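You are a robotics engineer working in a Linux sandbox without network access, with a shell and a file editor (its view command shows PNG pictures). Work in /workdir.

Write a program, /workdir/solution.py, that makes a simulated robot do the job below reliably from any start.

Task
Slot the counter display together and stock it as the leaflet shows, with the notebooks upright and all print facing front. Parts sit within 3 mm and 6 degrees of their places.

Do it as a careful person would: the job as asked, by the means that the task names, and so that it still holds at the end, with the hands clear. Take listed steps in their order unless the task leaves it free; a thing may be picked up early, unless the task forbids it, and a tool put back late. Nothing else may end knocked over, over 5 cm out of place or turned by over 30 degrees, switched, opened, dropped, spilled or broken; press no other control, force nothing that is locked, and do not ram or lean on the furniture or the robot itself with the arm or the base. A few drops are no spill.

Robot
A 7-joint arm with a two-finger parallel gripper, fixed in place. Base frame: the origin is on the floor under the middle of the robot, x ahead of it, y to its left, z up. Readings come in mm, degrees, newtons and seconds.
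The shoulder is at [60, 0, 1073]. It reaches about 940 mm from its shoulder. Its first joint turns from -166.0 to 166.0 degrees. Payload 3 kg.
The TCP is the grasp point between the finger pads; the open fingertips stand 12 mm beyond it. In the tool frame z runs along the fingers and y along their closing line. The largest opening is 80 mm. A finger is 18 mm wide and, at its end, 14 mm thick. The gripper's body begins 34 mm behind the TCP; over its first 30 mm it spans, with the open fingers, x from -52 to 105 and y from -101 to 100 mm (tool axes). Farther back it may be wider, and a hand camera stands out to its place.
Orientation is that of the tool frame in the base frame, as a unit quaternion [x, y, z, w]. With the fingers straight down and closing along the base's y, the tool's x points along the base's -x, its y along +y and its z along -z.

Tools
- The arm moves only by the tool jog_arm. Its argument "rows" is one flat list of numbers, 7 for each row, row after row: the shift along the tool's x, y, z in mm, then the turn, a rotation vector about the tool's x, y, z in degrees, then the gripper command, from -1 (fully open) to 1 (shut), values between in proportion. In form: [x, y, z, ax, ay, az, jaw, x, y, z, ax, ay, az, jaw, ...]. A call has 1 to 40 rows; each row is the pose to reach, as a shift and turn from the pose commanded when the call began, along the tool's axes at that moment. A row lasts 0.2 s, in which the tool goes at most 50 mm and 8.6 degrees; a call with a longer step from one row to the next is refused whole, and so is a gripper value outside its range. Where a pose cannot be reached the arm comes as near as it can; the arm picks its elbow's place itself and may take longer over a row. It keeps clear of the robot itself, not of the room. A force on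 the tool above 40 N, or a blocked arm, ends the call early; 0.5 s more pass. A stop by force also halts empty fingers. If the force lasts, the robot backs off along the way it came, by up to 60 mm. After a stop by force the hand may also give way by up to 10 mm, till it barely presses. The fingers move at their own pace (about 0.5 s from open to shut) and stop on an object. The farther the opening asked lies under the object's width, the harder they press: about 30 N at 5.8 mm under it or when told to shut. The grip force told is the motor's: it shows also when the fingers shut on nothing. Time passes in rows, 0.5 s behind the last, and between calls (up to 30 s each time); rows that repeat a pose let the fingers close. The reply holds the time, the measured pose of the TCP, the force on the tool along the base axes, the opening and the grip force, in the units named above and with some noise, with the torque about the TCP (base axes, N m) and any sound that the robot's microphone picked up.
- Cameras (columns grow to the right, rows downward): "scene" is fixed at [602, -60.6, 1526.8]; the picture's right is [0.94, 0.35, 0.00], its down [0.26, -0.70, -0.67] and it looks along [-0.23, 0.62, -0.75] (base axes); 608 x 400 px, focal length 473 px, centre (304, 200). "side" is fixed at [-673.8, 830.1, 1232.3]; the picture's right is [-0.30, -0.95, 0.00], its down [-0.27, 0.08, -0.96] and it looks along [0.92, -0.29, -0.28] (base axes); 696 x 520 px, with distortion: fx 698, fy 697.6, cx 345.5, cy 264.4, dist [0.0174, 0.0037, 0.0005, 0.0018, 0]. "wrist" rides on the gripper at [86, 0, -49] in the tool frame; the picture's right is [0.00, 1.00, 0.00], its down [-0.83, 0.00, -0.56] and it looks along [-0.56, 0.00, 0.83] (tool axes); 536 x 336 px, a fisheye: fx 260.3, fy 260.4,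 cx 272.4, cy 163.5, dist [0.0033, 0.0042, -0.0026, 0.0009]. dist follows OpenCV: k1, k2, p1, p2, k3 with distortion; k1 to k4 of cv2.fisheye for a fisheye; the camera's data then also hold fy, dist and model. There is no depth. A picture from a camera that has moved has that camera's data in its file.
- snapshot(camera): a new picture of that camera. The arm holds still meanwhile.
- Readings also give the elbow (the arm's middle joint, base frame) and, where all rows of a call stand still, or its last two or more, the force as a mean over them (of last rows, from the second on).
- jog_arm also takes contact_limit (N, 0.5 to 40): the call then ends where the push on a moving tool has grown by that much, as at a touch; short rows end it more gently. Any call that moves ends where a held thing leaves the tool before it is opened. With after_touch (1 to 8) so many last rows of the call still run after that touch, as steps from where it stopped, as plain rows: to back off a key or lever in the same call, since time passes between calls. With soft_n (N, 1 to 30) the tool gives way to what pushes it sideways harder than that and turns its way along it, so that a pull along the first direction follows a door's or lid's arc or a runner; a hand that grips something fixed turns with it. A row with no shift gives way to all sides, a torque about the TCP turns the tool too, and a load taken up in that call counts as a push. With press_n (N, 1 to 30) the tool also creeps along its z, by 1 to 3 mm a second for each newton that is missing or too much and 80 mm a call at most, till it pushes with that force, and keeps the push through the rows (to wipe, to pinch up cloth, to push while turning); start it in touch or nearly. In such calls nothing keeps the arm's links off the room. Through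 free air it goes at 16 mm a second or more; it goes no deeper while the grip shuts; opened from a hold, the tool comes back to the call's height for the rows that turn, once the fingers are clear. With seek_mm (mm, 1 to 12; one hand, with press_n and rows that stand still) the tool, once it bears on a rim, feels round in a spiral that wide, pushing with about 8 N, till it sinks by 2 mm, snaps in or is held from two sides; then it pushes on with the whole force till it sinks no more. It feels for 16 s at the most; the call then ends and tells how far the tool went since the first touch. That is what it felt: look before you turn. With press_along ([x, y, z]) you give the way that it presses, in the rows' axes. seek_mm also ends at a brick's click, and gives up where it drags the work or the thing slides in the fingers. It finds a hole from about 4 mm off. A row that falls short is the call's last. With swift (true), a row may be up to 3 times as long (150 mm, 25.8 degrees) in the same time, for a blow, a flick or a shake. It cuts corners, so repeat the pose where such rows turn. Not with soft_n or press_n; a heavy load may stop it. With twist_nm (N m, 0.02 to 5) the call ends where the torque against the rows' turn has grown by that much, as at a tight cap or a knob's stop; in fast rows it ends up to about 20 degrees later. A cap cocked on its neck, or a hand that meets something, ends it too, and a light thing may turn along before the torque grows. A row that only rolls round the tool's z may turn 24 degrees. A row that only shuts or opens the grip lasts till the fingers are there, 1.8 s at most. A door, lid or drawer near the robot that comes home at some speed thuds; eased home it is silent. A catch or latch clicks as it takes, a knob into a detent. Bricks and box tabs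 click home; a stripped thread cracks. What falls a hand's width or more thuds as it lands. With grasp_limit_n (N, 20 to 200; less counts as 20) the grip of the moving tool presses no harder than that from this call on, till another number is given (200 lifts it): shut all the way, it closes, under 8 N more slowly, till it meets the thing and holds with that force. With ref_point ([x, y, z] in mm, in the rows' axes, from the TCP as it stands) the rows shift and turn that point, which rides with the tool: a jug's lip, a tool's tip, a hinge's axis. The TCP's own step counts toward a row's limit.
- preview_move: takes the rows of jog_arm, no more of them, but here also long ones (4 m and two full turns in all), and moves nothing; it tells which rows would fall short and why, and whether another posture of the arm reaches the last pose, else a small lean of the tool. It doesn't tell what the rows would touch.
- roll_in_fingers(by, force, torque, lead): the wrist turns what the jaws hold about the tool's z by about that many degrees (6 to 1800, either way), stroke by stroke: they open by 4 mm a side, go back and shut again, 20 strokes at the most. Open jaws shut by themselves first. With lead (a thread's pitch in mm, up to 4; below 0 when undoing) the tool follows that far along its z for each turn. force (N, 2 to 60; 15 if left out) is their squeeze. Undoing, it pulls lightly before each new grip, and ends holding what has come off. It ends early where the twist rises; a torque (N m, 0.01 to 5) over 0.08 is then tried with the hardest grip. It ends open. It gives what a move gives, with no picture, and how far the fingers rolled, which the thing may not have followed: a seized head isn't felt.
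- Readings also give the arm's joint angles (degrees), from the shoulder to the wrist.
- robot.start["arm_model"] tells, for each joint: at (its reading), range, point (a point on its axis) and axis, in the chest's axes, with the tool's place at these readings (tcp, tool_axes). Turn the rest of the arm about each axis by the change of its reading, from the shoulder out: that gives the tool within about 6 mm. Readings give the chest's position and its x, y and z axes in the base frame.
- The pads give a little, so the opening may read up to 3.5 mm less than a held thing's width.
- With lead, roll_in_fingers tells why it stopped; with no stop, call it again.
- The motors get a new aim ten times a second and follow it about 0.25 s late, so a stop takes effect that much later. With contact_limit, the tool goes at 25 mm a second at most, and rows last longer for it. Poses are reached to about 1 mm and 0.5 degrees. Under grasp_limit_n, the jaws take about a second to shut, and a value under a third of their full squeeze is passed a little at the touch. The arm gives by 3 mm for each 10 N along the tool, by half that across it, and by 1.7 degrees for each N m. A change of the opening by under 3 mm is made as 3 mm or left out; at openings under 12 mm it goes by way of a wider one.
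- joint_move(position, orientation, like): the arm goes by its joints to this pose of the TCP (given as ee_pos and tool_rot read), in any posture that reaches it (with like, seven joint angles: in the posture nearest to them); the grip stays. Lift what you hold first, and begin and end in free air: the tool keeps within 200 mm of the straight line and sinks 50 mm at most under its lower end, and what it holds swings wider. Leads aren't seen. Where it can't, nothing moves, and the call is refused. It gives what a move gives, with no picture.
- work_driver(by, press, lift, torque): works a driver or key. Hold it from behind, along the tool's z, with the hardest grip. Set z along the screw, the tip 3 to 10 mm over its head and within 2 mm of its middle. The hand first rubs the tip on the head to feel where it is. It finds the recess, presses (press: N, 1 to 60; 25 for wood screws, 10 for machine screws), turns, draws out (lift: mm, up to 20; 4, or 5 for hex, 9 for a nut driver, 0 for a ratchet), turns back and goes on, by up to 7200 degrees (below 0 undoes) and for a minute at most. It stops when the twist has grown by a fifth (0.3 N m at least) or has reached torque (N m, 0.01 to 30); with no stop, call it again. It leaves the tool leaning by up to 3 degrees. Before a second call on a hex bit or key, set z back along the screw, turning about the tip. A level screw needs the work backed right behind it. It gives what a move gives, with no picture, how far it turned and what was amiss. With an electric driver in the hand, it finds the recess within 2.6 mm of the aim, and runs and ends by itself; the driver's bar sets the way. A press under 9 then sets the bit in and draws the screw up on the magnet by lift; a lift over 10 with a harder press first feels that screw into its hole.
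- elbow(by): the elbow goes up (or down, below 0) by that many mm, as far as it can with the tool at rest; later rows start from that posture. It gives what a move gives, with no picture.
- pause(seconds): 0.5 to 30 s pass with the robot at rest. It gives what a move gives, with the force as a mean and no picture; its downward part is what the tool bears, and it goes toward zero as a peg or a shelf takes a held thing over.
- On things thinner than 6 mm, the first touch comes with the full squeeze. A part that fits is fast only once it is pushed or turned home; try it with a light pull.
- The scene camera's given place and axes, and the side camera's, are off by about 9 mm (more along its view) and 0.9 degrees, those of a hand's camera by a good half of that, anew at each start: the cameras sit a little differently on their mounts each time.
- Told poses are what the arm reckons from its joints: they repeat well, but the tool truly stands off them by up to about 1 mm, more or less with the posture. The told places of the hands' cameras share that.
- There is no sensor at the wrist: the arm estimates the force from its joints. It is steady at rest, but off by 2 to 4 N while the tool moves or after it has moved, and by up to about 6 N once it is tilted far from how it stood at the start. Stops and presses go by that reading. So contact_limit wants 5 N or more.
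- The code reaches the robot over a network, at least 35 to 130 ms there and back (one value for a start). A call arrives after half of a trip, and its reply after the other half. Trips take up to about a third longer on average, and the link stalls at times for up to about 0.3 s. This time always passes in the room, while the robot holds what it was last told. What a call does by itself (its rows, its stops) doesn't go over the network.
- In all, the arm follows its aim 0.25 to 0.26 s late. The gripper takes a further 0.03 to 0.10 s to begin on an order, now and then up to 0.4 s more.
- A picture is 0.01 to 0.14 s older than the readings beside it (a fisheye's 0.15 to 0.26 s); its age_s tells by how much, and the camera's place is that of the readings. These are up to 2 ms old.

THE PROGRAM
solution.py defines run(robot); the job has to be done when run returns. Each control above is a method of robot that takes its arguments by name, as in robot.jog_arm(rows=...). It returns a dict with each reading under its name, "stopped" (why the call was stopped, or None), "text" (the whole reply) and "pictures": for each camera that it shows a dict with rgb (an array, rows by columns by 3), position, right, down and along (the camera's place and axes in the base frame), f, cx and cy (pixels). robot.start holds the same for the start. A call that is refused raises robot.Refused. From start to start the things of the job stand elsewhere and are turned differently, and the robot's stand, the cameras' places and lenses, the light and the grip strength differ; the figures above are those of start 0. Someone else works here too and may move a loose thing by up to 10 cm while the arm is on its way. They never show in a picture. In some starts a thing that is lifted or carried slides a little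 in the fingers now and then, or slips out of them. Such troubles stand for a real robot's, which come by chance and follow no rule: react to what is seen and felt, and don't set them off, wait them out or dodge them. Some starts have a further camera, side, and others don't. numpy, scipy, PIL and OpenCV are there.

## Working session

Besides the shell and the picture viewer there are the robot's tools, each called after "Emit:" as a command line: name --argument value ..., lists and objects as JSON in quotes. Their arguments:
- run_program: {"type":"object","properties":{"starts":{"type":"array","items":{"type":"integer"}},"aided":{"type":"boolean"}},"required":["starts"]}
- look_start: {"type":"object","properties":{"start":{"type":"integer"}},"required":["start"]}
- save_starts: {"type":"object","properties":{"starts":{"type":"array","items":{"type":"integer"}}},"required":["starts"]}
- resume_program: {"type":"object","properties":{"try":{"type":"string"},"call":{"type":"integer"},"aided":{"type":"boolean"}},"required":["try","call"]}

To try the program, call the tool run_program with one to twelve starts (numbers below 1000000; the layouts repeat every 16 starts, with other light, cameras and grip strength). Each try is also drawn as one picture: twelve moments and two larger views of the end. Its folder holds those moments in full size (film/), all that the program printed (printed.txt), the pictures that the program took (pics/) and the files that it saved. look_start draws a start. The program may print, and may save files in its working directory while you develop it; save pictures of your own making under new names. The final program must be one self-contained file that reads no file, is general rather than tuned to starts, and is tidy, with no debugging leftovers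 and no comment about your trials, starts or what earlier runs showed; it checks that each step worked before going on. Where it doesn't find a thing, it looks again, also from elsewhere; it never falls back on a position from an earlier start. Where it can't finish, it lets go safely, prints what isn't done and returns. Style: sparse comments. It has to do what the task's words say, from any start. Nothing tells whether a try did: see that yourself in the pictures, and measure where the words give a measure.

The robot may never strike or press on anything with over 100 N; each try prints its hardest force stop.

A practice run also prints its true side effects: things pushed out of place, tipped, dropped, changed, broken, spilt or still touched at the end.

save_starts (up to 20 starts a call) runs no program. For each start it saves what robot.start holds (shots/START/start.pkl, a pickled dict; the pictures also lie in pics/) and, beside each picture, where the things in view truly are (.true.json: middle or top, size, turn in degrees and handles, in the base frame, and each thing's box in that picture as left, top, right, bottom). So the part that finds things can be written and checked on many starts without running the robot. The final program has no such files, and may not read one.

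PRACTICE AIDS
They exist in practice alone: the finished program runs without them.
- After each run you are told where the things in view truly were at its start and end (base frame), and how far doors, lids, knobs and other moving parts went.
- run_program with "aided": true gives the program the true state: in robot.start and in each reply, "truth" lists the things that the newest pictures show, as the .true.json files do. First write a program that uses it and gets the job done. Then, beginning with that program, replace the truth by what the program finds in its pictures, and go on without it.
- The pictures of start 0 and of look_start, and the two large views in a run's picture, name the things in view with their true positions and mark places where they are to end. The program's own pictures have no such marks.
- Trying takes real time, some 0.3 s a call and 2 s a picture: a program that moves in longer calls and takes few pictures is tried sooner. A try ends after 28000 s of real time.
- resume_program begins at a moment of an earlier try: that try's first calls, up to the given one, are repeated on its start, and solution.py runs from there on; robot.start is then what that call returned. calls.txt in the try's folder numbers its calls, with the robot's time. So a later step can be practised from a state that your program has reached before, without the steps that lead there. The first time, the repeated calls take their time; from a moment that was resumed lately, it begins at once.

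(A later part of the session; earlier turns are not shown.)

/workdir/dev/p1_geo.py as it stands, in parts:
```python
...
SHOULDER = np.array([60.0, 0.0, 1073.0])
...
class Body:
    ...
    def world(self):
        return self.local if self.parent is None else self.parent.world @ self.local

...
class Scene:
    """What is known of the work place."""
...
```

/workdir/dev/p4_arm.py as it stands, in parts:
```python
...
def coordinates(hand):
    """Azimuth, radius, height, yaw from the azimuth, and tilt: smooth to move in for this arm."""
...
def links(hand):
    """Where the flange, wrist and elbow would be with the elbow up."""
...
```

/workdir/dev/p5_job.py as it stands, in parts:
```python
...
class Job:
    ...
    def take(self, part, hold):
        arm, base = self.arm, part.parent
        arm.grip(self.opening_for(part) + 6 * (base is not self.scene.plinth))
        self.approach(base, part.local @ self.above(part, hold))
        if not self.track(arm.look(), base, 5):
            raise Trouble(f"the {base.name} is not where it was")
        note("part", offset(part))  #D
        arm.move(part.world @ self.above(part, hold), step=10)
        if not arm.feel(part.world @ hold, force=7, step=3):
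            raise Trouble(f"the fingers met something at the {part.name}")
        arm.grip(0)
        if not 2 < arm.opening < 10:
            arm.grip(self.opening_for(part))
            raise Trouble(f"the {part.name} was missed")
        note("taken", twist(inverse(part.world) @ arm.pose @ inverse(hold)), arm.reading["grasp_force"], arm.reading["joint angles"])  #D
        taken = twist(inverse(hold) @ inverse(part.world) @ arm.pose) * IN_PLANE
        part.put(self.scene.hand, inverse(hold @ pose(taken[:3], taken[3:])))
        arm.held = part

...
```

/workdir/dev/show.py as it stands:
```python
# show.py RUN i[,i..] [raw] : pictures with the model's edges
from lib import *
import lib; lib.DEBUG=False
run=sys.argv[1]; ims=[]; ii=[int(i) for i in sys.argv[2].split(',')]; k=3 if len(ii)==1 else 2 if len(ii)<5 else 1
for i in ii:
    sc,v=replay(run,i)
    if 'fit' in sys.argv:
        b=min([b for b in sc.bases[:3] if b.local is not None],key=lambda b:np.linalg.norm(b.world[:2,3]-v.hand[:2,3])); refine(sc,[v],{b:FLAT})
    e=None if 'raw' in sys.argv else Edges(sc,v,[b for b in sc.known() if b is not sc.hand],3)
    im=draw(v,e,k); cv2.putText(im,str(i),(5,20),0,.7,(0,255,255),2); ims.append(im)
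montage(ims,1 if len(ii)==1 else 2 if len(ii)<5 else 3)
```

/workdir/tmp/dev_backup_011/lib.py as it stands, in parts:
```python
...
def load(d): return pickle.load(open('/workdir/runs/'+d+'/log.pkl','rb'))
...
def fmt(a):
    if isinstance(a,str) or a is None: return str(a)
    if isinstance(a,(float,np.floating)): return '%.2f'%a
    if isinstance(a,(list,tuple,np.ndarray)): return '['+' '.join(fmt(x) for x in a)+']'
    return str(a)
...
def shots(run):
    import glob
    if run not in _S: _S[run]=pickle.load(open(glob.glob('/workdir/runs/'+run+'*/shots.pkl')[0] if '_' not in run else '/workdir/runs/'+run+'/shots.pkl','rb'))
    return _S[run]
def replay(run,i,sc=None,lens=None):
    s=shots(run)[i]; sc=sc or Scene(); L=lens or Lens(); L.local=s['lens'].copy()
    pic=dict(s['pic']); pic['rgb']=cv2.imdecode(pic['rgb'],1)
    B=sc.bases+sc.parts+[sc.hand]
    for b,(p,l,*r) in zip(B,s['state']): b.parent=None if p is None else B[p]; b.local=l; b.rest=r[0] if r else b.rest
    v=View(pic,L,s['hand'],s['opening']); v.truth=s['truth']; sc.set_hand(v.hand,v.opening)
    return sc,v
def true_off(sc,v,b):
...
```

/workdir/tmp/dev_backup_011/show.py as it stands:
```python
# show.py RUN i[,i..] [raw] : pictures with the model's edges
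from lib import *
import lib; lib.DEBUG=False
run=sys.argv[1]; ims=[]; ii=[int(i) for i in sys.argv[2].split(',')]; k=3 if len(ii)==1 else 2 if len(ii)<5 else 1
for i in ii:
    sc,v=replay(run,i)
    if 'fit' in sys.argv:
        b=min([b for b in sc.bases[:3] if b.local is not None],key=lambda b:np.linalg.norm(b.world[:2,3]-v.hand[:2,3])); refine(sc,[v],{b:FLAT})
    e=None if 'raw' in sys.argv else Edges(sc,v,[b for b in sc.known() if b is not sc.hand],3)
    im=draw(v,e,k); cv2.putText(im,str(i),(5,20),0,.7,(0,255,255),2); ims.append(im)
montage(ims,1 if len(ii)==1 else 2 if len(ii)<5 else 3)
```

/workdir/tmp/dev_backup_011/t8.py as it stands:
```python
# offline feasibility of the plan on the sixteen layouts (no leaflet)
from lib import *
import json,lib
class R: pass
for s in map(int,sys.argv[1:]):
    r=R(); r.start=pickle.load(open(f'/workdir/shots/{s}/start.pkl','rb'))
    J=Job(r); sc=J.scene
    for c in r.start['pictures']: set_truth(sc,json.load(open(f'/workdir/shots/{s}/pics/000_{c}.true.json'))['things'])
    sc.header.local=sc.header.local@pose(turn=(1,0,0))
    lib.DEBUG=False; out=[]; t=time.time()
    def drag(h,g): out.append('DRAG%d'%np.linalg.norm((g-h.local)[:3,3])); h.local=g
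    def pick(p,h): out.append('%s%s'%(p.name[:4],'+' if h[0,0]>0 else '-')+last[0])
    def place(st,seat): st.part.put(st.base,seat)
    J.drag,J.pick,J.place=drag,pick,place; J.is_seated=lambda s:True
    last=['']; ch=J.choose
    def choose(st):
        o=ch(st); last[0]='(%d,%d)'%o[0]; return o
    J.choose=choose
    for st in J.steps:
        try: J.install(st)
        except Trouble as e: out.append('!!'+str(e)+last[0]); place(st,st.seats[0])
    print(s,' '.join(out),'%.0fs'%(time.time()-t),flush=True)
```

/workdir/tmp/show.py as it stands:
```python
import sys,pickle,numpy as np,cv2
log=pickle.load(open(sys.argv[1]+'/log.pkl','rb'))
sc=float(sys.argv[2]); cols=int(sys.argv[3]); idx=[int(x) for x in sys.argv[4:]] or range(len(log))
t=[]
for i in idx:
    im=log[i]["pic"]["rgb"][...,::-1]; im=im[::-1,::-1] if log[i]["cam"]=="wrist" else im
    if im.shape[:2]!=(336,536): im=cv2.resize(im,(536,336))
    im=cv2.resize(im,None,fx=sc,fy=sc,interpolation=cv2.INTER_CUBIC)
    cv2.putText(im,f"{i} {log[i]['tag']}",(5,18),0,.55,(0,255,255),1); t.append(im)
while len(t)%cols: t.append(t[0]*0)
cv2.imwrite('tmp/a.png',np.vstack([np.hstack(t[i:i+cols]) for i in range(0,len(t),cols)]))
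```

```bash
cd /workdir; grep -E "^X" runs/013_start18/notes.txt | head -70; cat runs/014_start10/calls.txt | sed -n 15,60p | cut -c1-200
```

```text
X ===== [0 12] [0 0.80 0] plinth moved [0.19 -0.11 0.05]
X toe [0.24 -0.32 14.04 -11.95 0.12 -0.00] [-1.30 1.50 3.00] 66.00 
X upright [0.71 1.41 6.01 0.27 -0.12 -0.17] [0.40 0.50 1.20] 70.20 
X down [0.55 1.07 0.52 0.16 -0.11 -0.17] [1.00 1.20 2.30] 72.10 stopped in row 7: the force on the tool 
X ===== [0 12] [0 -0.80 0] plinth moved [0.31 0.20 0.09]
X toe [-0.07 -2.21 13.91 -11.79 0.23 0.17] [1.60 0.80 2.40] 82.60 
X upright [-0.37 -0.66 5.57 -0.04 -0.09 -0.14] [0.40 3.90 0.50] 86.70 
X down [0.08 -0.30 -0.53 0.18 -0.12 -0.14] [0.40 1.10 1.60] 88.80 stopped in row 7: the force on the tool 
X ===== [0 12] [1 0.50 0.50] plinth moved [-0.03 -0.14 0.21]
X toe [1.57 -0.79 13.74 -11.82 -0.13 0.70] [1.00 0.50 3.70] 99.00 
X upright [0.83 0.26 6.43 -0.23 0.13 0.05] [0.40 1.90 1.40] 103.20 
X down [0.81 0.16 0.13 -0.23 0.13 0.05] [0.20 1.50 2.10] 105.10 stopped in row 7: the force on the tool 
X ===== [0 12] [-1 -0.50 -0.50] plinth moved [-1.11 0.02 0.11]
X toe [-1.48 -1.72 14.62 -11.86 0.30 -0.74] [1.50 1.00 4.10] 115.50 
X upright [0.09 -0.27 5.70 0.10 -0.30 -0.37] [1.00 1.70 0.20] 119.70 
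X down [-0.39 -0.21 0.71 -0.02 -0.28 -0.49] [0.40 0.40 2.20] 121.40 stopped in row 6: the force on the tool 
X ===== [0 12] [-1 0.50 -0.50] plinth moved [0.11 -0.36 -0.03]
X toe [-0.17 -0.96 13.67 -12.01 0.01 -0.49] [1.50 0.70 3.20] 131.90 
X upright [-0.86 1.23 6.36 0.35 -0.06 -0.60] [0.40 2.20 1.80] 136.00 
X down [-0.89 1.34 0.47 0.25 0.07 -0.60] [-0.20 1.30 1.00] 138.00 stopped in row 7: the force on the tool 
X ===== [4 12] [0 0.80 0] plinth moved [-0.77 -0.25 0.00]
X toe [-1.39 -0.49 15.53 -12.09 3.99 -0.81] [1.50 1.30 2.90] 148.60 
X upright [0.23 1.71 6.44 0.26 -0.12 -0.06] [2.50 3.30 2.00] 152.80 
X down [0.20 1.55 0.15 0.38 -0.01 0.05] [0.70 0.60 2.10] 154.50 stopped in row 6: the force on the tool 
X ===== [4 12] [0 -0.80 0] plinth moved [-0.57 0.07 0.47]
X toe [-1.79 -2.63 14.45 -11.83 3.85 -0.36] [0.50 -0.30 1.90] 164.90 
X upright [0.78 0.39 11.13 0.07 -0.04 0.05] [2.00 2.10 9.50] 169.10 
X down [0.50 -0.81 10.82 -0.17 -0.12 0.05] [-0.20 0.90 1.70] 170.30 stopped in row 4: the force on the tool 
X ===== [4 12] [1 0.50 0.50] plinth moved [-0.05 -0.32 -0.01]
X toe [-1.43 -1.23 14.64 -11.98 4.02 0.39] [1.50 1.50 -0.10] 176.70 
X upright [3.36 2.33 11.44 0.31 -0.48 0.56] [2.60 1.60 8.90] 180.90 
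X down [2.78 1.58 11.27 -0.00 -0.22 0.56] [0.40 0.40 1.10] 182.00 stopped in row 3: the force on the tool 
X ===== [4 12] [-1 -0.50 -0.50] plinth moved [0.09 0.07 0.03]
X toe [-1.86 -2.31 14.65 -11.98 3.87 -0.87] [0.50 0.30 0.60] 188.70 
X upright [-0.37 1.28 10.91 0.40 0.05 -0.58] [-0.70 1.10 8.60] 192.80 
X down [-0.57 0.90 10.91 0.40 0.05 -0.47] [0.50 0.10 1.10] 194.10 stopped in row 4: the force on the tool 
X ===== [4 12] [-1 0.50 -0.50] plinth moved [-0.13 0.12 -0.01]
X toe [-2.48 -0.89 14.07 -12.23 4.10 -1.07] [1.70 1.10 0.70] 200.50 
X upright [0.21 1.76 11.29 0.45 -0.10 -0.43] [3.10 1.90 8.30] 204.60 
X down [-0.67 1.28 11.01 0.23 0.04 -0.43] [1.80 0.50 1.50] 205.70 stopped in row 2: the force on the tool 
X ===== [8 8] [0 0.80 0] plinth moved [0.02 0.02 -0.01]
X toe [-2.06 -1.06 16.21 -7.74 8.08 -0.69] [0.10 0.50 1.70] 212.00 
X upright [1.60 2.09 10.97 0.15 -0.17 0.31] [1.20 1.30 7.90] 216.20 
X down [1.12 1.37 11.17 0.15 -0.17 0.42] [0.10 1.00 1.60] 217.50 stopped in row 4: the force on the tool 
X ===== [8 8] [0 -0.80 0] plinth moved [0.18 -0.18 0.00]
X toe [-1.59 -2.52 15.92 -7.90 7.96 -0.28] [0.10 0.30 0.40] 223.90 
X upright [0.58 0.86 10.66 0.48 -0.11 -0.09] [1.20 0.70 9.60] 228.00 
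X down [0.45 0.03 10.26 0.14 -0.07 0.02] [1.20 -0.50 1.50] 229.30 stopped in row 4: the force on the tool 
X ===== [8 8] [1 0.50 0.50] plinth moved [-0.27 0.16 0.04]
X toe [-0.79 -0.47 15.61 -7.97 8.10 -0.12] [1.10 0.30 0.70] 235.70 
X upright [2.29 1.45 10.77 0.04 -0.05 0.65] [1.80 1.70 7.90] 239.90 
X down [1.81 0.88 10.79 -0.17 0.09 0.65] [1.10 0.10 3.10] 241.10 stopped in row 3: the force on the tool 
X ===== [8 8] [-1 -0.50 -0.50] plinth moved [0.13 -0.01 -0.05]
X toe [-2.52 -2.03 15.27 -7.92 8.25 -1.21] [0.90 0.90 -0.20] 247.30 
X upright [0.05 0.86 11.18 0.07 -0.13 -0.45] [-0.70 2.10 9.70] 251.40 
X down [-0.12 0.39 11.10 -0.03 0.00 -0.45] [-0.80 1.60 1.00] 252.70 stopped in row 3: the force on the tool 
X ===== [8 8] [-1 0.50 -0.50] plinth moved [-0.12 0.04 0.01]
X toe [-2.16 -1.36 15.14 -7.92 8.00 -0.99] [-0.20 0.60 3.20] 259.10 
X upright [-0.11 2.41 11.14 0.09 -0.26 -0.45] [2.30 2.40 6.90] 263.30 
X down [-0.30 1.22 10.84 0.09 -0.26 -0.45] [1.30 0.80 1.10] 264.50 stopped in row 3: the force on the tool 
15 25.8 s jog_arm
16 25.9 s snapshot
17 36.2 s jog_arm
18 37.2 s jog_arm
19 40.4 s jog_arm
20 40.4 s snapshot
21 43.6 s jog_arm
22 43.7 s snapshot
23 44.9 s jog_arm
24 49.1 s jog_arm
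25 50.4 s jog_arm
26 53.0 s jog_arm
27 55.7 s jog_arm
28 58.7 s jog_arm
29 58.7 s snapshot
30 61.2 s jog_arm
31 61.2 s snapshot
32 62.3 s jog_arm
33 68.2 s jog_arm
34 71.0 s jog_arm
35 73.9 s jog_arm
36 77.0 s jog_arm
37 78.2 s jog_arm
38 79.9 s jog_arm
39 83.0 s jog_arm
40 86.6 s jog_arm
41 87.8 s jog_arm
42 89.7 s jog_arm
43 92.9 s jog_arm
44 96.5 s jog_arm
45 97.6 s jog_arm
46 99.6 s jog_arm
47 102.7 s jog_arm
48 106.8 s jog_arm
49 107.9 s jog_arm
50 110.1 s jog_arm
51 113.0 s jog_arm
52 115.8 s jog_arm
53 116.9 s jog_arm
54 118.7 s jog_arm
55 121.6 s jog_arm
56 124.7 s jog_arm
57 125.8 s jog_arm
58 127.5 s jog_arm
59 130.5 s jog_arm
60 135.0 s jog_arm
```

```bash
cd /workdir; awk '/===== black/{c++} c>=1' runs/014_start1005/notes.txt | cut -c1-220 | head -36; echo; awk '/===== tall/{c++} c>=1' runs/014_start35/notes.txt | cut -c1-220 | head -50
```

```text
===== black notebook 734.40
choose black notebook 10.77 1
travel 335.00 2 2
look 59 call 307 t 740.90 [593.78 377.17 1074.80]
TRUTH 59 blue notebook off [0.30 0.50 0.90] tilt 0
track book holder [-1.00 -0.06 0.09] 0.77 808 [0.76 0.80]
way 2 52.37
look 60 call 309 t 744.10 [593.17 377.65 894.34]
track book holder [0.21 -0.06 -0.10] 0.77 1263 [0.75 0.80]
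part [2.07 0.32 -0.20 -0.09 -0.03 0.44]
taken [-0.41 0.42 -0.35 -0.03 0.23 0.12] 22.70 [16.50 35.90 20.50 102.60 -16.80 44.70 59.20]
travel 334.64 2 2
look 61 call 316 t 760.50 [345.93 506.43 1073.92]
track plinth [-0.46 0.49 0.15] 0.78 552 [0.74 0.00 0.81 0.41 0.32 0.62 0.63 0.78 0.94 0.95]
way 2 10.57
look 62 call 318 t 762.80 [344.67 504.38 1014.71]
track plinth [-0.08 -0.02 0.01] 0.75 649 [0.93 0.00 0.56 0.50 0.18 0.58 0.55 0.84 0.68 0.97]
hover [-0.27 3.57 112.07 0.04 0.00 0.23]
stop stopped in row 17: the force on the tool changed by as much as was asked; the commanded pose now lies on the row's line, as far along as the tool got [344.40 505.70 995.10] [0.00 1.50 1.10]
stop stopped in row 5: the force on the tool changed by as much as was asked; the commanded pose now lies on the row's line, as far along as the tool got [344.20 505.50 994.00] [0.90 1.00 0.10]
slide 20.58 8.20
trouble the black notebook has slid in the fingers
===== black notebook 773.20
travel 354.91 2 2
look 63 call 326 t 779.80 [592.05 369.76 1096.59]
TRUTH 63 black notebook off [-5.20 -0.30 21.10] tilt 1
track book holder [-0.26 0.33 0.07] 0.76 621 [0.76]
way 2 16.00
look 64 call 328 t 782.70 [591.79 369.43 937.03]
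track book holder [-0.88 0.01 -0.04] 0.71 851 [0.71]
hover [1.52 -8.58 57.80 -0.17 -0.14 -0.11]
toe [0 0] [0.33 0.19 9.31] [0.20 2.50 0.70]
insert [0.33 0.19] [-0.13 -0.03 -3.99] [-0.07 -0.01 0.02] [-0.10 1.60 0.80]
choose black notebook 10.21 1
travel 335.00 2 2
look 65 call 340 t 813.20 [593.01 377.64 1075.75]

===== tall cross board 707.70
choose tall cross board 11.17 5
choose tall cross board 11.16 5
choose tall cross board 11.16 5
drag board holder [-14.86 -42.48] [0.00 -90.00 23.00 180.00 -0.00 0.00] 10.00
travel 335.00 2 2
look 45 call 304 t 723.10 [288.30 636.16 1075.34]
track board holder [0.23 0.13 -0.06] 0.83 886 [0.77 0.94 0.78]
way 2 12.49
look 46 call 306 t 727.00 [289.76 636.55 802.76]
track board holder [-0.90 0.10 -0.08] 0.74 781 [0.72 0.84 0.00]
drag True [0.20 -0.20 0.00] 20.90
look 47 call 313 t 739.10 [274.05 593.49 803.35]
track board holder [-0.02 0.02 -0.19] 0.71 779 [0.68 0.86 0.00]
choose tall cross board 11.75 5
travel 335.00 2 3
look 48 call 317 t 747.20 [186.56 722.99 1075.72]
track board holder [2.05 -0.18 0.28] 0.84 825 [0.81 0.87 0.85]
way 3 2.48
look 49 call 319 t 751.10 [223.03 727.76 867.03]
track board holder [-0.76 -1.28 -0.04] 0.77 1209 [0.80 0.67 0.77]
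part [-0.24 0.40 0.01 -0.63 0.01 0.08]
taken [-0.57 0.43 0.50 0.04 0.02 -0.03] 40.10 [71.80 62.50 23.80 61.10 -57.80 78.40 -56.90]
choose tall cross board 11.52 5
travel 335.00 2 2
stop out of reach [139.50 720.80 1074.20] [-1.10 -1.30 1.30]
trouble out of reach
===== tall cross board 772.30
choose tall cross board 11.52 5
travel 335.00 1 2
stop out of reach [139.30 718.60 1073.60] [0.90 -0.30 1.00]
trouble out of reach
===== tall cross board 775.10
choose tall cross board 11.52 5
travel 335.00 1 2
stop out of reach [139.70 716.60 1073.30] [-0.40 -0.70 -0.60]
trouble out of reach
===== tall cross board 777.80
choose tall cross board 11.52 5
travel 335.00 1 2
stop out of reach [140.20 714.80 1072.70] [-0.10 -0.90 1.40]
trouble out of reach
===== tall cross board 780.80
choose tall cross board 11.52 5
travel 335.00 1 2
stop out of reach [140.10 712.60 1071.60] [-1.10 0.10 2.00]
trouble out of reach
===== tall cross board 783.60
choose tall cross board 11.52 5
travel 335.00 1 2
```

View /workdir/runs/014_start1005/film.png

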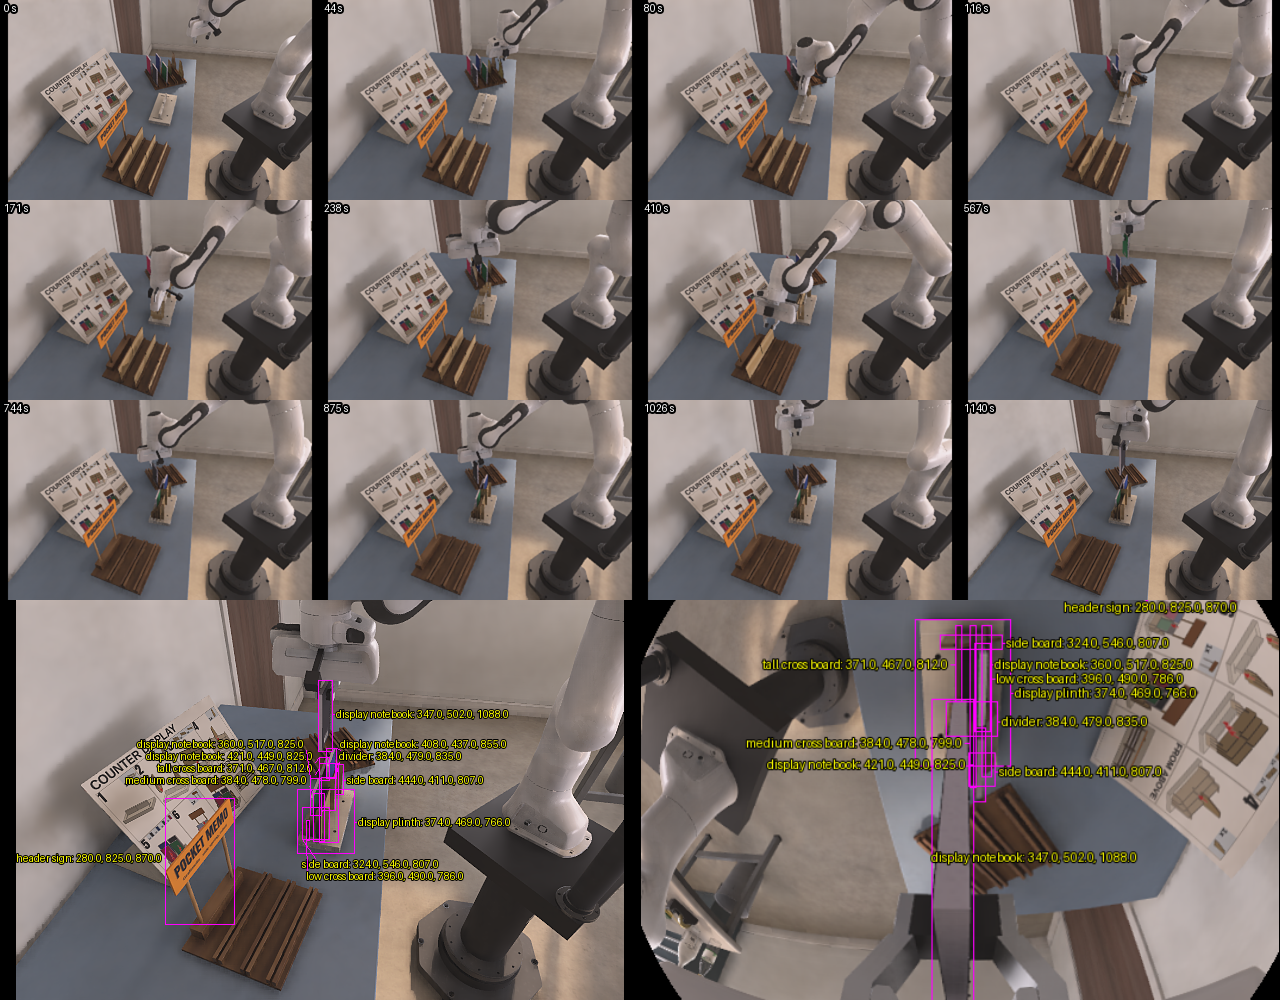

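```bash
cd /workdir/dev; python show.py 014_start1005 60,62,61,63; grep -E "TRUTH" ../runs/014_start1005/notes.txt | tail -22 | cut -c1-200
```

```text
TRUTH 35 board holder off [-2.30 -1.30 0.00] tilt 0
TRUTH 36 tall cross board off [1.80 0.20 0.00] tilt 0
TRUTH 38 medium cross board off [2.60 0.30 -0.00] tilt 0
TRUTH 52 medium cross board off [0.90 2.50 -0.10] tilt 0
TRUTH 53 medium cross board off [0.80 5.00 -0.40] tilt 0
TRUTH 54 medium cross board off [0.70 1.00 -0.00] tilt 0; red notebook off [-0.50 0.60 -2.00] tilt 0
TRUTH 59 blue notebook off [0.30 0.50 0.90] tilt 0
TRUTH 63 black notebook off [-5.20 -0.30 21.10] tilt 1
TRUTH 65 black notebook off [-6.90 0.20 -0.50] tilt 0
TRUTH 67 black notebook off [-3.00 0.20 0.20] tilt 0
TRUTH 69 black notebook off [-6.20 0.80 21.50] tilt 1
TRUTH 71 black notebook off [-7.70 1.00 -0.50] tilt 0
TRUTH 72 black notebook off [-5.00 0.80 -0.50] tilt 0
TRUTH 75 black notebook off [-5.90 0.30 21.70] tilt 1
TRUTH 77 black notebook off [-7.90 1.00 -0.50] tilt 0
TRUTH 78 black notebook off [-2.60 0.90 -0.50] tilt 0
TRUTH 79 black notebook off [-0.20 1.00 0.10] tilt 0
TRUTH 82 black notebook off [-2.30 -0.90 -0.50] tilt 0
TRUTH 86 black notebook off [-6.60 -0.30 20.20] tilt 2
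TRUTH 88 black notebook off [-8.20 0.90 -0.50] tilt 0
TRUTH 89 black notebook off [-2.60 0.50 -0.50] tilt 0
TRUTH 90 black notebook off [0.90 0.40 -0.70] tilt 0
```

View /workdir/tmp/a.png

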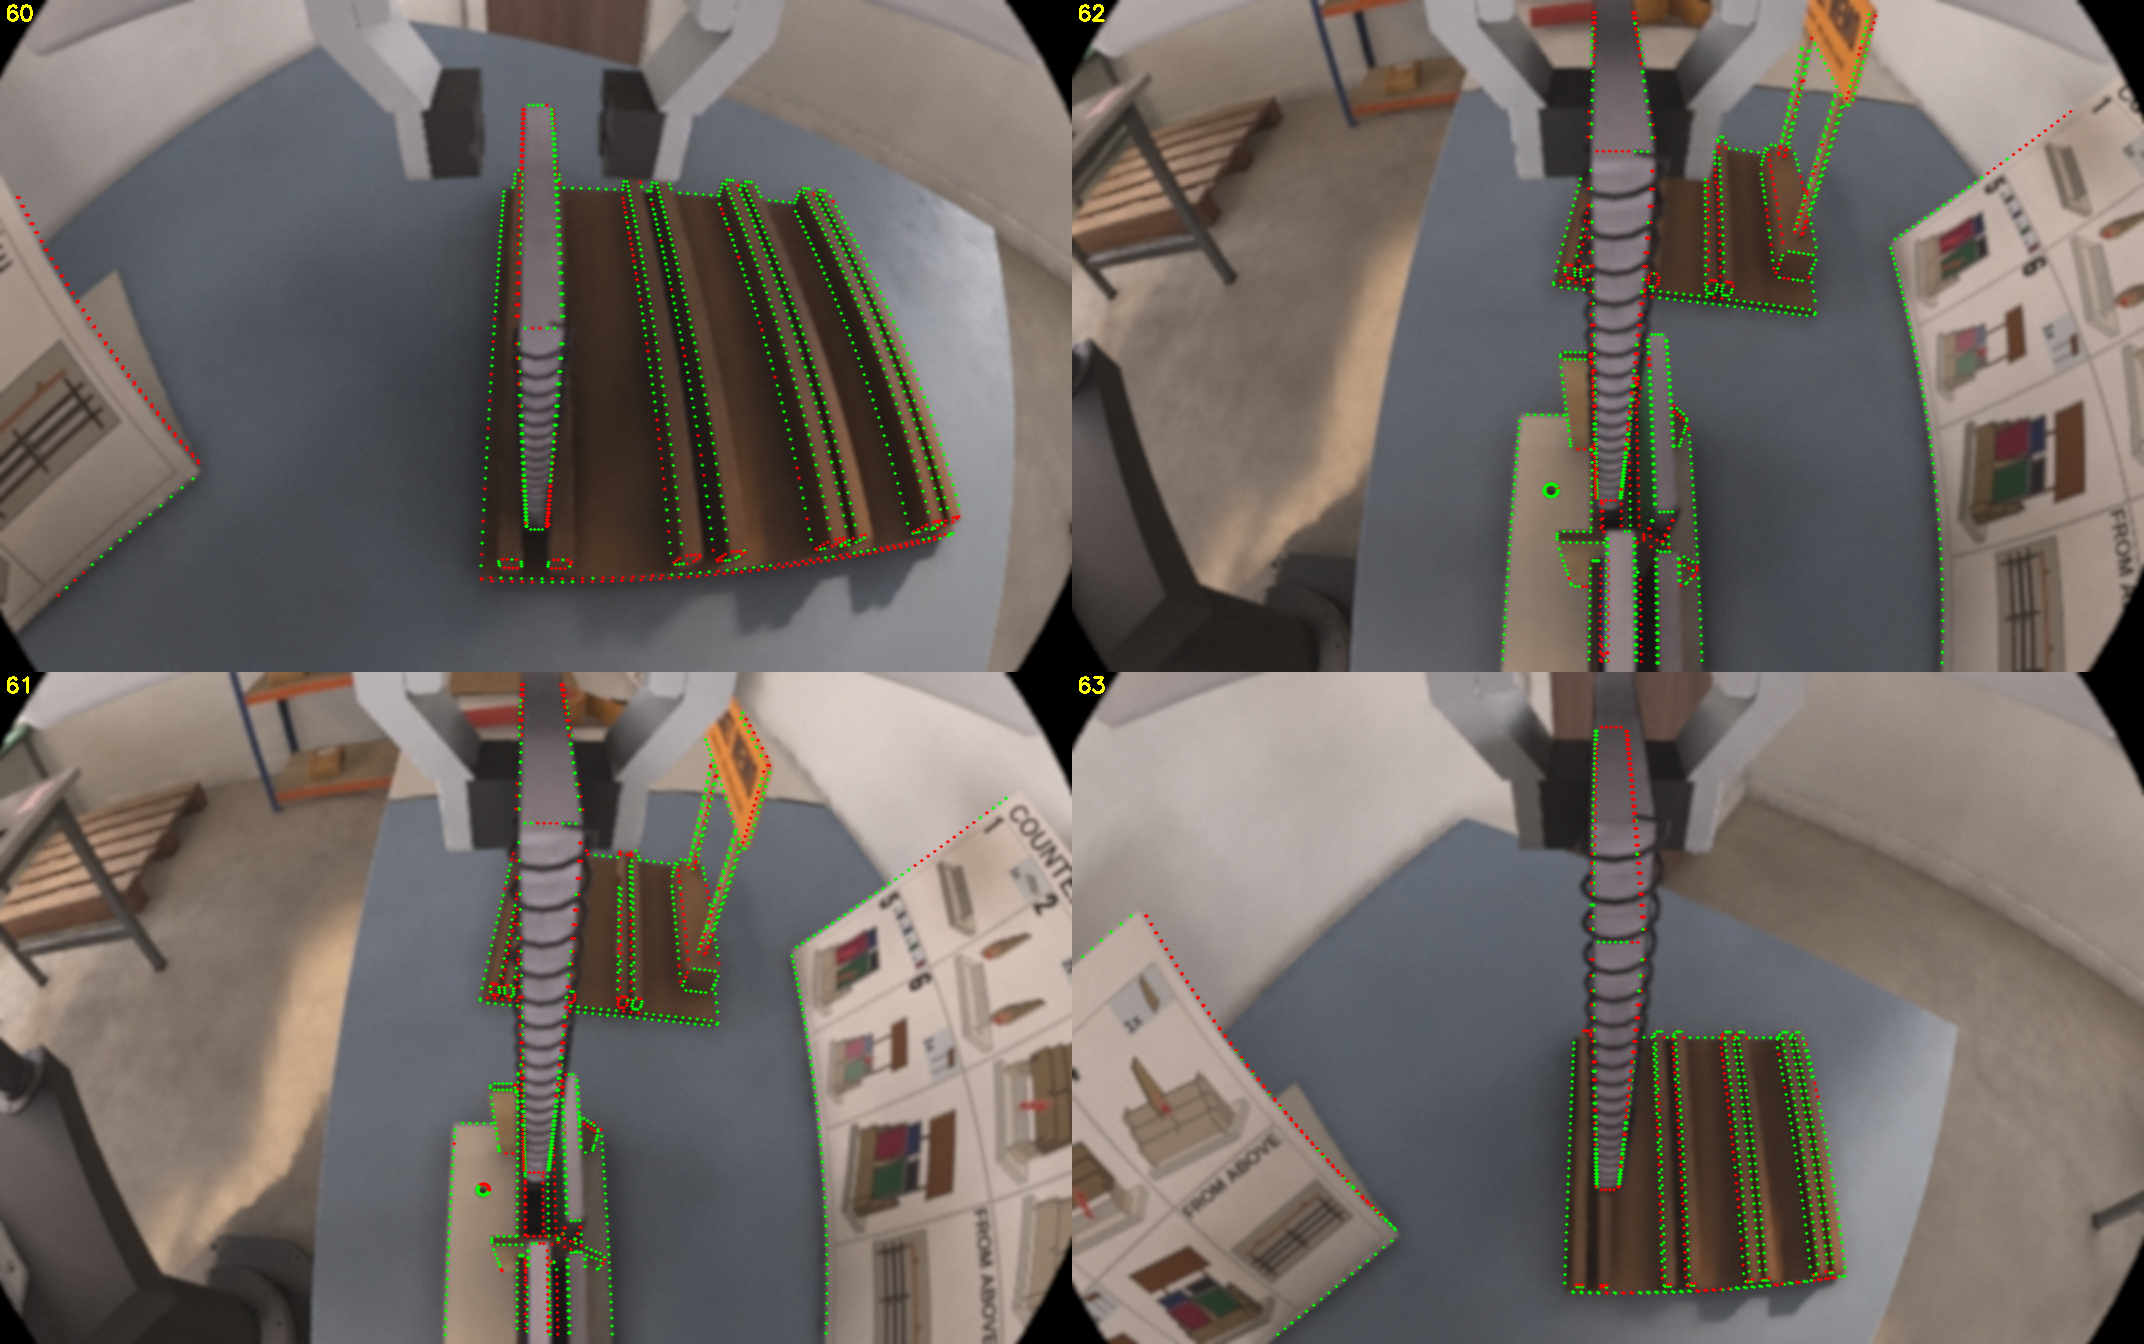

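```bash
cd /workdir/dev; cat > t21.py <<'E'
from lib import *
import lib; lib.DEBUG=False
run='014_start1005'
for i in (59,60,61,62,63,64,65,66,67,68):
    sc,v=replay(run,i)
    b=sc.notebooks[2]
    T=v.truth['things'] if isinstance(v.truth,dict) else v.truth
    print(i,b.parent.name,true_off(sc,v,b)@b.world[:3,:3], true_off(sc,v,sc.divider)@sc.plinth.world[:3,:3], true_off(sc,v,sc.plinth)@sc.plinth.world[:3,:3],true_off(sc,v,sc.book_holder)@sc.book_holder.world[:3,:3])
print([t for t in T if 'notebook' in t['name']][0])
print([t for t in T if 'divider' in t['name']][0])
print([t['name'] for t in T])
E
python t21.py; cat ../shots/0/pics/000_scene.true.json | python -c "
import json,sys
d=json.load(sys.stdin); print(d.keys())
for t in d['things']: print(t)" | cut -c1-260
```

```text
59 book holder [-1.99  0.65 -0.49] [1.69 0.89 0.53] [ 0.29  0.98 -0.  ] [-2.07  0.13  0.  ]
60 book holder [-2.04  0.83 -0.5 ] [1.69 0.89 0.53] [ 0.29  0.98 -0.  ] [-1.07  0.2   0.  ]
61 hand [-1.92  0.69  0.22] [1.69 0.89 0.53] [ 0.29  0.98 -0.  ] [nan nan nan]
62 hand [-2.04  0.48  0.43] [2.03 0.61 0.51] [ 0.75  0.49 -0.  ] [-1.53  1.23  0.  ]
63 hand [-5.21 -0.34 21.15] [1.92 0.79 0.51] [ 0.83  0.51 -0.  ] [-1.53  1.23  0.  ]
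64 hand [-5.06  0.   20.71] [1.92 0.79 0.51] [ 0.83  0.51 -0.  ] [-1.27  0.89  0.  ]
65 book holder [-6.9   0.17 -0.5 ] [1.92 0.79 0.51] [ 0.83  0.51 -0.  ] [-0.39  0.89  0.  ]
66 book holder [-6.84  0.5  -0.51] [1.92 0.79 0.51] [ 0.83  0.51 -0.  ] [-1.7  1.   0. ]
67 hand [-3.03  0.23  0.25] [1.92 0.79 0.51] [ 0.83  0.51 -0.  ] [nan nan nan]
68 hand [-3.05  0.87  0.76] [1.91 0.56 0.5 ] [ 0.61  0.49 -0.  ] [-1.06 -0.86  0.  ]
{'name': 'display notebook', 'centre': [421.0, 449.0, 825.0], 'size': [81.0, 10.0, 127.0], 'yaw': 131.0, 'tilt': 0, 'foot_top_z': [762.0, 889.0]}
{'name': 'divider', 'centre': [383.0, 479.0, 835.0], 'size': [60.0, 4.0, 105.0], 'yaw': -139.0, 'tilt': 0, 'foot_top_z': [782.0, 887.0]}
['display plinth', 'side board', 'side board', 'low cross board', 'medium cross board', 'tall cross board', 'divider', 'display notebook', 'display notebook', 'display notebook', 'display notebook', 'header sign', 'leaflet', 'board holder', 'book holder']
dict_keys(['time_s', 'things'])
{'name': 'display plinth', 'centre': [444.0, 518.0, 766.0], 'size': [224.0, 110.0, 52.0], 'yaw': 45.0, 'tilt': 0, 'foot_top_z': [740.0, 792.0], 'box': [279, 201, 400, 281]}
{'name': 'side board', 'centre': [485.0, 350.0, 807.0], 'size': [68.0, 4.0, 118.0], 'yaw': -66.0, 'tilt': 0, 'foot_top_z': [748.0, 866.0], 'box': [329, 283, 337, 328]}
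{'name': 'side board', 'centre': [533.0, 244.0, 807.0], 'size': [68.0, 4.0, 118.0], 'yaw': -66.0, 'tilt': 0, 'foot_top_z': [748.0, 866.0], 'box': [336, 344, 346, 395]}
{'name': 'low cross board', 'centre': [279.0, 619.0, 772.0], 'size': [208.0, 4.0, 48.0], 'yaw': -16.0, 'tilt': 0, 'foot_top_z': [748.0, 796.0], 'box': [248, 154, 322, 203]}
{'name': 'medium cross board', 'centre': [294.0, 672.0, 785.0], 'size': [208.0, 4.0, 74.0], 'yaw': -16.0, 'tilt': 0, 'foot_top_z': [748.0, 822.0], 'box': [262, 133, 337, 188]}
{'name': 'tall cross board', 'centre': [311.0, 730.0, 798.0], 'size': [208.0, 4.0, 100.0], 'yaw': -16.0, 'tilt': 0, 'foot_top_z': [748.0, 848.0], 'box': [277, 111, 353, 173]}
{'name': 'divider', 'centre': [559.0, 319.0, 800.0], 'size': [60.0, 4.0, 105.0], 'yaw': -66.0, 'tilt': 0, 'foot_top_z': [748.0, 853.0], 'box': [363, 313, 376, 359]}
{'name': 'display notebook', 'centre': [697.0, 318.0, 811.0], 'size': [81.0, 10.0, 127.0], 'yaw': -66.0, 'tilt': 0, 'foot_top_z': [748.0, 875.0], 'box': [439, 311, 473, 394]}
{'name': 'display notebook', 'centre': [591.0, 396.0, 811.0], 'size': [81.0, 10.0, 127.0], 'yaw': -66.0, 'tilt': 0, 'foot_top_z': [748.0, 875.0], 'box': [389, 254, 411, 332]}
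{'name': 'display notebook', 'centre': [637.0, 292.0, 811.0], 'size': [81.0, 10.0, 127.0], 'yaw': -66.0, 'tilt': 0, 'foot_top_z': [748.0, 875.0], 'box': [401, 314, 428, 397]}
{'name': 'display notebook', 'centre': [650.0, 422.0, 811.0], 'size': [81.0, 10.0, 127.0], 'yaw': -66.0, 'tilt': 0, 'foot_top_z': [748.0, 875.0], 'box': [424, 251, 452, 329]}
{'name': 'header sign', 'centre': [328.0, 789.0, 870.0], 'size': [190.0, 11.0, 244.0], 'yaw': -16.0, 'tilt': 1, 'foot_top_z': [748.0, 992.0], 'box': [293, 46, 368, 144]}
```

```bash
cd /workdir/dev; cat k1.py | head -50; cat > t21.py <<'E'
from lib import *
import lib,glob; lib.DEBUG=False
S=shots('014_start35')
for i in range(47,len(S)):
    s=S[i]; print(i,s['hand'][:3,3],s['reading']['joint angles'],np.linalg.norm(links(s['hand'])[1]-SHOULDER),coordinates(s['hand']))
for d in sorted(glob.glob('/workdir/runs/01[14]*')):
    run=os.path.basename(d); S=shots(run); seen=set(); o=[]
    for i,s in enumerate(S):
        B=Scene(); names=[b.name for b in B.bases+B.parts] if i==0 else names
        if i==0: pass
        for k in range(4):
            j=names.index(['green','blue','black','red'][k]+' notebook')
            if s['state'][j][0]==len(names) and k not in seen and s['truth']:
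                seen.add(k); sc,v=replay(run,i); b=sc.notebooks[k]
                o.append('%s cam%+d %s'%(b.name[:3],np.sign(b.local[0,0]),fmt((true_off(sc,v,b)@b.world[:3,:3]).round(1))))
        if len(seen)==4: break
    if o: print(run,o)
E
sed -i 's/        B=Scene(); names=.*/        names=NAMES/; s/^S=shots(.014_start35.)/B=Scene(); NAMES=[b.name for b in B.bases+B.parts]\n&/' t21.py; python t21.py
```

```text
from t8 import *
class Kin:
    def __init__(s,start):
        m=start['arm_model']; s.at=np.array(m['at']); s.range=np.array(m['range']); o=np.array(start['chest position'])
        s.point=np.array(m['point'])+o; s.axis=unit(np.array(m['axis']))
        s.tool=pose(np.array(m['tcp'])+o); u,_,vt=np.linalg.svd(np.array(m['tool_axes']).T); s.tool[:3,:3]=u@vt
    def fk(s,q):
        M=np.eye(4); P=[];A=[]
        for p,a,d in zip(s.point,s.axis,q-s.at):
            P.append(carry(M,p));A.append(M[:3,:3]@a)
            M=M@pose(p)@pose(turn=a*d)@pose(-p)
        return M@s.tool,np.array(P),np.array(A)
    def ik(s,goal,q,n=60):
        mid=s.range.mean(1); half=np.ptp(s.range,axis=1)/2
        for _ in range(n):
            T,P,A=s.fk(q)
            e=np.r_[goal[:3,3]-T[:3,3],200*Rotation.from_matrix(goal[:3,:3]@T[:3,:3].T).as_rotvec()]
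            J=np.r_[np.cross(A,T[:3,3]-P).T,200*A.T]*np.pi/180
            Ji=J.T@np.linalg.inv(J@J.T+0.05*np.eye(6))
            u=(q-mid)/half; g=-20*u**9*100/half
            dq=Ji@e+(np.eye(7)-Ji@J)@g
            q=np.clip(q+dq*min(1,12/np.abs(dq).max()),*s.range.T)
        return q,np.linalg.norm(e),P
if __name__=='__main__':
  for L in map(int,sys.argv[1:]):
    J=job(L); sc=J.scene; K=Kin(J.robot.start)
    for name,H in (('book',sc.book_holder),('board',sc.board_holder)):
      for p,cam in ((24,1),(44,-1)):
        hand=H.world@(pointing_down((0,-98,56),90,90-p) if cam>0 else pointing_down((0,-98,56),-90,p-90))
        rng=np.random.default_rng(0); S=[]
        for k in range(10):
            q0=np.array([bearing(hand[:3,3])+rng.uniform(-60,60),30,rng.uniform(-70,70),130,rng.choice([-130,0,130]),30,rng.uniform(-150,100)])
            q,e,P=K.ik(hand,q0)
            if e<2: S.append((np.min(np.abs(q[:,None]-K.range)),q,P))
        S.sort(key=lambda s:-s[0]); o=''; seen=set()
        for m,q,P in S:
            key=int(np.sign(q[4])*(abs(q[4])>70))
            if key in seen: continue
            seen.add(key); o+=' | m%d %s e%d w%d'%(m,q.round().astype(int).tolist(),P[3,2]-740,P[4,2]-740)
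        print(L,name,'r%d rel%d'%(radius(hand[:3,3]),wrap(heading(H.world)+90-bearing(hand[:3,3]))),'p',p,o)
47 [274.05 593.49 803.35] [40.6, 42.4, 31.1, 106.5, -33.0, 40.4, -73.8] 546.4412823913068 [ 70.17 630.92 803.35  94.57   0.     0.33]
48 [ 186.56  722.99 1075.72] [74.3, 47.9, 29.6, 53.1, -54.1, 98.7, -67.1] 695.5530315198854 [  80.07  733.98 1075.72   84.07    0.62   35.76]
49 [223.03 727.76 867.03] [70.9, 58.7, 24.7, 63.6, -57.7, 79.3, -57.3] 675.9745998838157 [ 77.37 745.8  867.03  87.39   0.05  36.15]
50 [ 139.71  709.79 1070.57] [85.9, 61.4, 20.0, 23.4, -40.3, 115.0, -53.7] 717.3316117556941 [  83.59  714.25 1070.57   57.56    0.1    28.54]
51 [ 139.6   709.84 1070.65] [85.9, 61.4, 20.0, 23.4, -40.3, 115.0, -53.7] 717.500590519341 [  83.6   714.29 1070.65   57.57    0.13   28.55]
011_start19 ['gre cam-1 [-1.50 -0.20 0.70]', 'red cam+1 [1.10 -1.00 -0.60]', 'blu cam+1 [0.90 -0.80 0.40]', 'bla cam-1 [-1.30 -0.40 0.20]']
011_start20 ['gre cam+1 [0.80 -0.40 -0.40]', 'red cam+1 [-0.20 -0.60 -0.30]', 'blu cam+1 [0.30 -1.50 -0.20]', 'bla cam+1 [0.50 -0.90 0.70]']
011_start22 ['gre cam+1 [0.40 -0.40 -0.30]', 'red cam+1 [0.60 -1.00 0.10]', 'blu cam+1 [1.30 -1.00 0.10]', 'bla cam+1 [0.70 -1.40 0.20]']
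011_start23 ['gre cam+1 [-1.60 0.00 0.30]', 'red cam+1 [-1.10 0.40 0.30]', 'blu cam+1 [-0.00 -0.20 0.50]', 'bla cam+1 [-0.50 0.30 -0.30]']
011_start27 ['gre cam+1 [-1.10 -0.50 -0.20]', 'red cam+1 [-0.50 -0.20 0.10]', 'blu cam+1 [-0.10 -0.70 0.20]', 'bla cam+1 [-0.10 0.10 -0.10]']
011_start30 ['gre cam+1 [0.60 1.20 0.30]', 'red cam+1 [0.40 0.90 0.40]', 'blu cam+1 [0.40 0.60 0.10]', 'bla cam+1 [0.40 1.00 0.40]']
014_start1005 ['gre cam+1 [0.60 1.10 -0.00]', 'red cam+1 [-0.40 1.00 -1.00]', 'blu cam+1 [-0.40 0.70 -0.80]', 'bla cam-1 [-1.90 0.70 0.20]']
014_start28 ['gre cam+1 [0.80 -0.50 -21.50]', 'red cam+1 [-0.00 -1.10 -0.20]', 'blu cam+1 [-0.50 -0.80 0.40]', 'bla cam+1 [-0.20 -0.80 0.90]']
014_start30 ['gre cam+1 [-1.00 0.10 0.70]', 'red cam+1 [-0.90 0.20 -0.30]', 'blu cam+1 [-0.60 -0.30 0.20]', 'bla cam+1 [-0.70 -0.30 0.40]']
```

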